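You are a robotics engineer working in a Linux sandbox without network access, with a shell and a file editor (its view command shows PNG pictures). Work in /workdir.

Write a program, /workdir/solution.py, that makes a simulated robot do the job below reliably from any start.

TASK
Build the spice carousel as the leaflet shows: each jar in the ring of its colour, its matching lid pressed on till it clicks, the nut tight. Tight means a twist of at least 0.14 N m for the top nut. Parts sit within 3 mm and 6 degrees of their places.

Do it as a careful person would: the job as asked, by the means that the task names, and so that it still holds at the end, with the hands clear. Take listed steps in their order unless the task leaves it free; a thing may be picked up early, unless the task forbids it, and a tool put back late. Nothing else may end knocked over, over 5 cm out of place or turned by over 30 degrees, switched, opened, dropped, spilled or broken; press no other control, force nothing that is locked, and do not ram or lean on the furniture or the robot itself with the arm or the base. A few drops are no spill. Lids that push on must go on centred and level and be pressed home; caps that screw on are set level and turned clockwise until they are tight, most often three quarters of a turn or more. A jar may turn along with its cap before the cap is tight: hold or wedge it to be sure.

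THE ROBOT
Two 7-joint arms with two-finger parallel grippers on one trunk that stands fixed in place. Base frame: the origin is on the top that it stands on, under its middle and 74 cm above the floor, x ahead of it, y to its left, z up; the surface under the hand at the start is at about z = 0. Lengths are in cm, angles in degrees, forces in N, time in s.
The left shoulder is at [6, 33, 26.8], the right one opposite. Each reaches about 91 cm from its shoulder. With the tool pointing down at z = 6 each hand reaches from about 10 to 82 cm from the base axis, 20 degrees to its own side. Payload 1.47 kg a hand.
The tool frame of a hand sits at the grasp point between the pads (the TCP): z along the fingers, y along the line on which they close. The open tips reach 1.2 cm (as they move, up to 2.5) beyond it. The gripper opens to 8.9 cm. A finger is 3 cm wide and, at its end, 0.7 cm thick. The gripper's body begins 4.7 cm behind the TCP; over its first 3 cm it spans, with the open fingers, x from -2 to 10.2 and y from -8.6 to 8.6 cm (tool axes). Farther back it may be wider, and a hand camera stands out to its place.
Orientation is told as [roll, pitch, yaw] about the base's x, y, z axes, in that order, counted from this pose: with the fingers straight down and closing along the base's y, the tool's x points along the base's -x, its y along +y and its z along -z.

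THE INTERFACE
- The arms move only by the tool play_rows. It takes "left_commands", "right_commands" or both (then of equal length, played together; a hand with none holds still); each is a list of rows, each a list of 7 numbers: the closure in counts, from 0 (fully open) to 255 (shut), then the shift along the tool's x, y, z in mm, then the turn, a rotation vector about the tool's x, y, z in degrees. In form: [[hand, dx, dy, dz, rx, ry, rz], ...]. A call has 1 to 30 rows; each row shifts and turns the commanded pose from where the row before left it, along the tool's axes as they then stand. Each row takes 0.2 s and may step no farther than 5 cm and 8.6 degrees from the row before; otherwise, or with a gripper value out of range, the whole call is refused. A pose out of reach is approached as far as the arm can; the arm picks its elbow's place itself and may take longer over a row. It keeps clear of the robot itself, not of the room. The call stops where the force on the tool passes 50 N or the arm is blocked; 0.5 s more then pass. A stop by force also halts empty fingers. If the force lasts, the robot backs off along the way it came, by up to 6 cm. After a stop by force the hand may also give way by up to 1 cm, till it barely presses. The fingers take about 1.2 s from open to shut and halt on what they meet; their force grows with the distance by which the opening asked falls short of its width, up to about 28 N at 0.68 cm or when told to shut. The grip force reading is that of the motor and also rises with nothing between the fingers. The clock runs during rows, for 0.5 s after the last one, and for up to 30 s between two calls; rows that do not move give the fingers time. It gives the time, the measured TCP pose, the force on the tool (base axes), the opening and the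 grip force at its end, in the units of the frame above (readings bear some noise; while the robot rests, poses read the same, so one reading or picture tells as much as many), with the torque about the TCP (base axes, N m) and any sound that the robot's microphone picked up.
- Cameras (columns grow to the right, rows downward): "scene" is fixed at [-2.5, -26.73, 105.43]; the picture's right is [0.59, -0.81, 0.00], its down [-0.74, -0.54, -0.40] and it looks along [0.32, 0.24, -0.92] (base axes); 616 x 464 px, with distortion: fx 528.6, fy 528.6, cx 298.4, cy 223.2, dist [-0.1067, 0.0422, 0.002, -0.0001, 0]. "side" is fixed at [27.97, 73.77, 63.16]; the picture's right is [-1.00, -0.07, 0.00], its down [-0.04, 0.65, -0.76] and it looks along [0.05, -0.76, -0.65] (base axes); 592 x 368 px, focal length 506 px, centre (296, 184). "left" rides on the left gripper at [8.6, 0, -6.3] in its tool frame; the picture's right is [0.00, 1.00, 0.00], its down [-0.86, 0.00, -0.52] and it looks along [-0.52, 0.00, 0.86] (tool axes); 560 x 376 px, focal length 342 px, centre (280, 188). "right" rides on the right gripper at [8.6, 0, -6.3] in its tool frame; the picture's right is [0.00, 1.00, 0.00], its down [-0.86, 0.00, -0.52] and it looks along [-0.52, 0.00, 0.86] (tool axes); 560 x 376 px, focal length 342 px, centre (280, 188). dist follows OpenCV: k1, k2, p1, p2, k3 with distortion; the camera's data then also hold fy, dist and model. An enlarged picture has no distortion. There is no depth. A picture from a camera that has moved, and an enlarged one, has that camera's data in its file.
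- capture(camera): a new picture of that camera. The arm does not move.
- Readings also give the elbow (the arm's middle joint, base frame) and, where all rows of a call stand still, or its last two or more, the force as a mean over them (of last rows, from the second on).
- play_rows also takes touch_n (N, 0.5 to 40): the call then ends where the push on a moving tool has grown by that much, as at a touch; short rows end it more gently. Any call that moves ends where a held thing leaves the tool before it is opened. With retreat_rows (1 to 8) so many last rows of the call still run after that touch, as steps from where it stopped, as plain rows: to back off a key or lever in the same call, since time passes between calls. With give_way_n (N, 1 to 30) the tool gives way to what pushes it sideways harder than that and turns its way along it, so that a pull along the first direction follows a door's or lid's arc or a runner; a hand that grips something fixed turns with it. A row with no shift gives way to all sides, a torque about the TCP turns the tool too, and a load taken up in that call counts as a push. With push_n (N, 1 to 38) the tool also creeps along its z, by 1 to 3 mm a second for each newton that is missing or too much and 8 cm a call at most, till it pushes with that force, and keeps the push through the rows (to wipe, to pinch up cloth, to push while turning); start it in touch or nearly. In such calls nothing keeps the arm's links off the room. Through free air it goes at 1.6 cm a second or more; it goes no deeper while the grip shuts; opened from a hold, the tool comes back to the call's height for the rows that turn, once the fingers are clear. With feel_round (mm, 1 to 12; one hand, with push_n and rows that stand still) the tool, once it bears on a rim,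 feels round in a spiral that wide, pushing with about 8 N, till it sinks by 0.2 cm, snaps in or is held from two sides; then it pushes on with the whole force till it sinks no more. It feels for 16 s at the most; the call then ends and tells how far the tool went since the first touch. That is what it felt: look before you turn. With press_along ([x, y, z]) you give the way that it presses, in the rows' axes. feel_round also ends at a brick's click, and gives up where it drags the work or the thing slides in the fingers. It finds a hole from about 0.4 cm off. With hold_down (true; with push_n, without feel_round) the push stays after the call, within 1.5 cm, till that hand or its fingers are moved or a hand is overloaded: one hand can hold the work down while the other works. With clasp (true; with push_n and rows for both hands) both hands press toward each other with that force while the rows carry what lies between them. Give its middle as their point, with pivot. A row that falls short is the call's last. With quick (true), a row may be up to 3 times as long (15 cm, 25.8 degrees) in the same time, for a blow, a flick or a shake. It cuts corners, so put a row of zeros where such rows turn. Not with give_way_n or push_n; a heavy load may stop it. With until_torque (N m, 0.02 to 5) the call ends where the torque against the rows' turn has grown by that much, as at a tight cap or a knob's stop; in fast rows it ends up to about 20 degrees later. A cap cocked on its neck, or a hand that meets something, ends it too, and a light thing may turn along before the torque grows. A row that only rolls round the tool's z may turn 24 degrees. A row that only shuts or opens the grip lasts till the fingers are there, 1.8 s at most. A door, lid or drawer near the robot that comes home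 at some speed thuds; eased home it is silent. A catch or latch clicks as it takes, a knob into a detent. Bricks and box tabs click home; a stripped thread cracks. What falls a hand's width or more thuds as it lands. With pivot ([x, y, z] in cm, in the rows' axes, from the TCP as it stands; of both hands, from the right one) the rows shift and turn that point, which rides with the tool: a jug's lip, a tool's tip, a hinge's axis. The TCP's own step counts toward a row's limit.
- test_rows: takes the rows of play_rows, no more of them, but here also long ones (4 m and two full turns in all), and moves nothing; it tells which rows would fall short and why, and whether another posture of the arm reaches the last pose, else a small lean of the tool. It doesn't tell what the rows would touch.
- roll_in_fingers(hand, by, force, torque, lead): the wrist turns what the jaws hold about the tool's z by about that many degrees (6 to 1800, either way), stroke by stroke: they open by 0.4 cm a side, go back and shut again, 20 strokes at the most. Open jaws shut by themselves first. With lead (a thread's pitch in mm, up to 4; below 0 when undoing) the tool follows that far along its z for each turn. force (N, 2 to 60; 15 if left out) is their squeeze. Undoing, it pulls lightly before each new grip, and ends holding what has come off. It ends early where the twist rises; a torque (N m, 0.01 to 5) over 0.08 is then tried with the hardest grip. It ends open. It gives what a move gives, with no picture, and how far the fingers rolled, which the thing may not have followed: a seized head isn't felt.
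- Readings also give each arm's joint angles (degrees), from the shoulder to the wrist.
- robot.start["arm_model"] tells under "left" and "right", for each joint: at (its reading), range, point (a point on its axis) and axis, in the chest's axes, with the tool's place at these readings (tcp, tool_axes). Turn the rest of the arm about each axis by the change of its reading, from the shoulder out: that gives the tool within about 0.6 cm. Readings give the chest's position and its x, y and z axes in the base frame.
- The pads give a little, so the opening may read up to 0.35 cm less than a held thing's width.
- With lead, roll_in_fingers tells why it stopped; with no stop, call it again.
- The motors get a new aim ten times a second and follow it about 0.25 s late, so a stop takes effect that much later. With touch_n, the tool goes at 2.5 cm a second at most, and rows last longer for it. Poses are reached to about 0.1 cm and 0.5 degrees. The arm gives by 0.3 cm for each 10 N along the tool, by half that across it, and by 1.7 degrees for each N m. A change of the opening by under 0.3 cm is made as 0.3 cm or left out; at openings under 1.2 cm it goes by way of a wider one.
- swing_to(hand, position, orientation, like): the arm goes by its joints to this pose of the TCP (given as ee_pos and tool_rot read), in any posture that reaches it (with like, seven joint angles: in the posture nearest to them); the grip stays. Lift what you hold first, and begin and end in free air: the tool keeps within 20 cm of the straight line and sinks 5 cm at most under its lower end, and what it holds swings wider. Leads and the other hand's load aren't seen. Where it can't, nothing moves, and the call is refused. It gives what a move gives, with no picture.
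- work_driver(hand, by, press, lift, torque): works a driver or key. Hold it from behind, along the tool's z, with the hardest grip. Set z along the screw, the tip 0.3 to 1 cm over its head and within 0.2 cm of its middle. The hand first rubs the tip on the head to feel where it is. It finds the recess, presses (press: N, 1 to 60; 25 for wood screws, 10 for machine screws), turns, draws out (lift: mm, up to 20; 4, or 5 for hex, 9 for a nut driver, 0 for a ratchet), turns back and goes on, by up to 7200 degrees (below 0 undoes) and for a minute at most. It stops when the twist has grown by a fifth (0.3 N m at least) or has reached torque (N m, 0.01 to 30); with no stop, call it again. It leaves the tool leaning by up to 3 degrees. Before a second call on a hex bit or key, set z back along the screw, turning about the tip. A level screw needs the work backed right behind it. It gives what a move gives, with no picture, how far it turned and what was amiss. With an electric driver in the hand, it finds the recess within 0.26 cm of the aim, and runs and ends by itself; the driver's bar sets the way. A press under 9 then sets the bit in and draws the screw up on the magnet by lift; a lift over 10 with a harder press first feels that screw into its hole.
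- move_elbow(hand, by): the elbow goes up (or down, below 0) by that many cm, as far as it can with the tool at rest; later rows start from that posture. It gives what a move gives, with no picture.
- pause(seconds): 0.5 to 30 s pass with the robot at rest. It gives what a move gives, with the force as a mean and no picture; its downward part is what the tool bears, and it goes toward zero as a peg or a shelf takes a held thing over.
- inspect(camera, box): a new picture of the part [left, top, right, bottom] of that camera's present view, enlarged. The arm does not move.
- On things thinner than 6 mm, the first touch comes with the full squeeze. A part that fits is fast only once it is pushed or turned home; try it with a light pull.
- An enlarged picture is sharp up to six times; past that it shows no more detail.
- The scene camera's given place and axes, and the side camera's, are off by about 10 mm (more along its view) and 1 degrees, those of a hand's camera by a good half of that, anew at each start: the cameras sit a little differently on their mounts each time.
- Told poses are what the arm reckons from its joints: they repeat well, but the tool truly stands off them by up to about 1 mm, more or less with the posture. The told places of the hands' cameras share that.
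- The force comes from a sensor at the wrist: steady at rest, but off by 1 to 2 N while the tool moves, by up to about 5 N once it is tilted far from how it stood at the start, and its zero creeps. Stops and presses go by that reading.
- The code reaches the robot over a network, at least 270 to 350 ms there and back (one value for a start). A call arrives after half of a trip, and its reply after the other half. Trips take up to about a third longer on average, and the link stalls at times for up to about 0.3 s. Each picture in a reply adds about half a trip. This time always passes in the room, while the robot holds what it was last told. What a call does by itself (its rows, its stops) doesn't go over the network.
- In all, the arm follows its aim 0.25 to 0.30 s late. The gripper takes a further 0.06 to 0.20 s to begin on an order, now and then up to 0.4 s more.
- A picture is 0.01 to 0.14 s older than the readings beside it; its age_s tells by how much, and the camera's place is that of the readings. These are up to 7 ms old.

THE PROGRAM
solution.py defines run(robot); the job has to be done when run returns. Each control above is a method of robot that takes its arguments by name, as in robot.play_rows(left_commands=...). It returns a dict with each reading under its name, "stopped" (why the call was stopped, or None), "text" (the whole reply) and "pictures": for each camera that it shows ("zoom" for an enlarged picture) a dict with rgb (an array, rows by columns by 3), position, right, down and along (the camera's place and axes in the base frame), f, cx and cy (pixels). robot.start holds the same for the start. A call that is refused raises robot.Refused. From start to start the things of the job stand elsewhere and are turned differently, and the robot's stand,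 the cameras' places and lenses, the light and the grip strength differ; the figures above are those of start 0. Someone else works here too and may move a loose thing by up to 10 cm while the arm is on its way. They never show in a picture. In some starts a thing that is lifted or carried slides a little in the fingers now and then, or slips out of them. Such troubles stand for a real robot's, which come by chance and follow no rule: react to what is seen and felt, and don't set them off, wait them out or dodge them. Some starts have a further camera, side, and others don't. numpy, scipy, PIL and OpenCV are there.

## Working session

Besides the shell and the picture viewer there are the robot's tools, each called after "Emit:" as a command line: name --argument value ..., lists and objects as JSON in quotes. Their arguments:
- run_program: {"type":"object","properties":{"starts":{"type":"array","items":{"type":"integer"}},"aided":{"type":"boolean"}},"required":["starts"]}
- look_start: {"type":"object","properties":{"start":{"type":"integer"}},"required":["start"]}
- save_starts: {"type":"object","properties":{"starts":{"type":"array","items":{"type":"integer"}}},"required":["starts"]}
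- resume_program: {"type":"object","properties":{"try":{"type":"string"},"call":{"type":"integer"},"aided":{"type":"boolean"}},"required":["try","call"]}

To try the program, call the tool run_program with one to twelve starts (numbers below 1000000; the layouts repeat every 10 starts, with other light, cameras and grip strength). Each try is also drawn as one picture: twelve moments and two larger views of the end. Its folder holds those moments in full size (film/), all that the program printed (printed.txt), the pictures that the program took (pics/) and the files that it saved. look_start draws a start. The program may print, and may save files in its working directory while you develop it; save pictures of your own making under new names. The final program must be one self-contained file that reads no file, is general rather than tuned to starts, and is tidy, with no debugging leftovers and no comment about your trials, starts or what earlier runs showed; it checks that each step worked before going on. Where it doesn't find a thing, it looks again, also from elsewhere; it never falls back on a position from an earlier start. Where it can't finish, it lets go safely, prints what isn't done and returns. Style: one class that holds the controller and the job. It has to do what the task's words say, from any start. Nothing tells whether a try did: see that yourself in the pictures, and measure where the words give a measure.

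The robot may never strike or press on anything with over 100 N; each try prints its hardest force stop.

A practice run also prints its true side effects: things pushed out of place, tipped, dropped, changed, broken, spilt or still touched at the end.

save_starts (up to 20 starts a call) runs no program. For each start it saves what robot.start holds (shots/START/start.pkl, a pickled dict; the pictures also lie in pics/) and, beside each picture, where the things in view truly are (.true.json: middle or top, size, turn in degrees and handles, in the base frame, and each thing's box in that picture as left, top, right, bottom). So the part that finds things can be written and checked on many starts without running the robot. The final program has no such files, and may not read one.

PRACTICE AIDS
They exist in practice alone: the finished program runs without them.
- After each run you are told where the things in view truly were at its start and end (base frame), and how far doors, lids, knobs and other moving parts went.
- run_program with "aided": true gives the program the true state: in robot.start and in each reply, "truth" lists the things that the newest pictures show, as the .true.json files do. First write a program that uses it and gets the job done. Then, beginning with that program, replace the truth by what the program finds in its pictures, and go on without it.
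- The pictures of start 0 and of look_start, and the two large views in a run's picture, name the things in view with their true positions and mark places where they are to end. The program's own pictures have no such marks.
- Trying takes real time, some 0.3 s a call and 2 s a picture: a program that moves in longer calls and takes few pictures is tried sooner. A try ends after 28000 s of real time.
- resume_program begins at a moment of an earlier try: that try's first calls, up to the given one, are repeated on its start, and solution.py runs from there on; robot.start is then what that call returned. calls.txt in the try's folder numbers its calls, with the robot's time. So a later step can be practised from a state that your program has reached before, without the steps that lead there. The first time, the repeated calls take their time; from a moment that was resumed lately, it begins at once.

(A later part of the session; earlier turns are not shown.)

Emit:
resume_program --try "036_start23112" --call 141

```text
start 23112: the program ran to its end; ended at 471 s after 2 calls; force stops 0; side effects: sc nut is still touched; picture: runs/037_start23112/film.png
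truly, at the start (base frame, cm): carousel foot middle [36.2, -11.8, 8.4], turned 98.0 degrees; thrust washer middle [18.3, -32.5, 0.9], turned -96.0 degrees; spice turntable middle [32.9, -42.3, 2.4], turned -96.0 degrees; bamboo sleeve middle [17.0, -40.6, 4.6], turned -96.0 degrees; cayenne jar middle [36.4, 7.1, 4.4], turned -90.0 degrees; mace jar middle [28.8, 14.7, 4.4], turned -90.0 degrees; turmeric jar middle [42.8, 0.2, 4.0], turned 64.0 degrees; thyme jar middle [12.8, 9.2, 4.0], turned 36.0 degrees; poppy jar middle [28.8, 7.1, 4.4], turned -90.0 degrees; sumac jar middle [44.0, 14.7, 4.4], turned -90.0 degrees; nigella jar middle [21.4, 10.6, 4.4], turned -19.0 degrees; sesame jar middle [37.1, 13.6, 4.4], turned 125.0 degrees; top nut middle [16.2, -48.1, 2.2], turned -96.0 degrees; red jar lid middle [28.8, 22.3, 1.2], turned -90.0 degrees; orange jar lid middle [44.0, 29.9, 1.2], turned -90.0 degrees; yellow jar lid middle [35.3, 22.9, 1.2], turned -157.0 degrees
truly, at the end (base frame, cm): carousel foot middle [36.1, -11.8, 8.4], turned 96.0 degrees; thrust washer middle [36.1, -11.8, 2.3], turned -92.0 degrees; spice turntable middle [36.1, -11.9, 4.8], turned -113.0 degrees; bamboo sleeve middle [36.1, -11.9, 11.0], turned -98.0 degrees; cayenne jar middle [36.4, 7.1, 4.4], turned -90.0 degrees; mace jar middle [28.8, 14.7, 4.4], turned -90.0 degrees; turmeric jar middle [42.8, 0.2, 4.0], turned 64.0 degrees; thyme jar middle [12.8, 9.2, 4.0], turned 36.0 degrees; poppy jar middle [28.8, 7.1, 4.4], turned -90.0 degrees; sumac jar middle [44.0, 14.7, 4.4], turned -90.0 degrees; nigella jar middle [21.4, 10.6, 4.4], turned -19.0 degrees; sesame jar middle [37.1, 13.6, 4.4], turned 125.0 degrees; top nut middle [36.1, -11.8, 17.1], turned 161.0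 degrees; red jar lid middle [28.8, 22.3, 1.2], turned -90.0 degrees; orange jar lid middle [44.0, 29.9, 1.2], turned -90.0 degrees; yellow jar lid middle [35.3, 22.9, 1.2], turned -157.0 degrees
start [36.15, -11.78, 18.85] [0.7, -1.6, 57.2] T [-0.01, 0.1, 0.01] op 5.21 the twist at the wrist rose to the torque asked for
['fingers rolled: 84.0', 'stopped: the twist at the wrist rose to the torque asked for']
shut [36.15, -11.78, 18.86] [0.7, -1.6, 57.1] T [0.0, 0.07, -0.02] op 3.53 None
turn 0.7 [36.15, -11.78, 18.86] [0.7, -1.6, 56.9] T [-0.03, 0.11, 0.23] op 3.53 None
```

```bash
cd /workdir && cp final_b.py solution.py && cmp solution.py runs/036_start23112/solution.py && echo restored
```

```text
restored
```

```bash
cd /workdir && cmp solution.py final_b.py && cmp solution.py runs/036_start24114/solution.py && echo "solution.py is the file that ran the last 12 tries" && python3 lint.py | tail -2; grep -nE '#|print\(' solution.py | cut -c1-170; grep -h "" runs/036_*/printed.txt | sort | uniq -c
```

```text
solution.py is the file that ran the last 12 tries
blank runs []
[]
16:# The robot.
22:# The stands of the shoulders and of the trunk, as upright cylinders (x, y, radius, bottom, top).
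27:WALL = -69.  # The table stands in a corner, with a wall to the right.
30:POSTURE = [45, -15, 0, 115, 0, 80, 0]  # Joint angles at CENTRE, with the elbow up.
31:# Looks over the table: place looked at, distance, yaw and tilt.
39:# The parts. solids: (radius, bottom, top). rims: circles that show as edges, (radius, height, side), where
40:# side 1 is the half that faces the camera, -1 the other half and 0 both. face: the circle that is searched for.
58:# How they are held: width between the pads, opening round it, height of the TCP over the underside, depth down the
59:# fingers at which the thing's axis crosses them, tilts of the tool and top speed (cm a row). The long rod has to
60:# pass beside the gripper, so the foot, the washer and the turntable are held aslant.
69:    # A part on its side is taken across or lengthwise, at one of some distances from its underside.
76:# Where they go, as heights of the underside: for a last look, where it meets its guide, where it comes to rest, and home.
77:# A part that stops within play of its rest is in.
88:KINDS = ('turntable', 'foot', 'jar', 'nut', 'sleeve', 'washer', 'lid')  # the most telling first
89:# Hue, saturation and lightness (Lab) of the eight colours.
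93:PALE = .28  # The trays and the leaflet are less saturated than this, the table more.
96:FLOOR = .25  # Things stand on the table or on a tray.
271:    # ------------------------------------------------------------------ moving
406:    # ------------------------------------------------------------------ choosing how to hold
419:        # The leaflet leans back from just behind the farthest thing.
421:        # A tray's rim is shunned but rules nothing out, since the map is rough and the fingers come down gently.
487:    # ------------------------------------------------------------------ pictures
564:            score *= 1.3  # Its fluted edge is only roughly round.
608:    # ------------------------------------------------------------------ fitting shapes to pictures
745:    # ------------------------------------------------------------------ telling things and colours apart
890:    # ------------------------------------------------------------------ keeping track of things
901:                    print('Looking from short of a viewpoint:', trouble)
946:        # Something else may have been taken for it, so all loose things are named afresh.
1046:        # The nut's fluted outline tells little of its distance, so it is sought only straight up and down.
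1059:    # ------------------------------------------------------------------ picking up and putting down
1192:    # ------------------------------------------------------------------ the steps
1410:                print(f'Not clear yet, as {trouble}.')
1441:                print(f'Leaving it out, as {trouble}.')
1444:                print(f'Trying again, as {trouble}.')
1460:            print(f'The hand stays where it is, as {trouble}.')
1471:            print(f'Giving up, as {trouble}.')
1474:        print(f'Not done: {", ".join(missing)}.' if missing else 'The carousel is built.')
     12 The carousel is built.
      1 Trying again, as the fingers met something beside the black lid.
      1 Trying again, as the fingers met something beside the purple lid.
      1 Trying again, as the fingers missed the red lid.
      1 Trying again, as the orange jar is not where it was.
      1 Trying again, as the purple lid is not where it was.
      1 Trying again, as the red jar is not where it was.
      1 Trying again, as the washer is not where it was.
      1 Trying again, as the yellow jar is not where it was.
```

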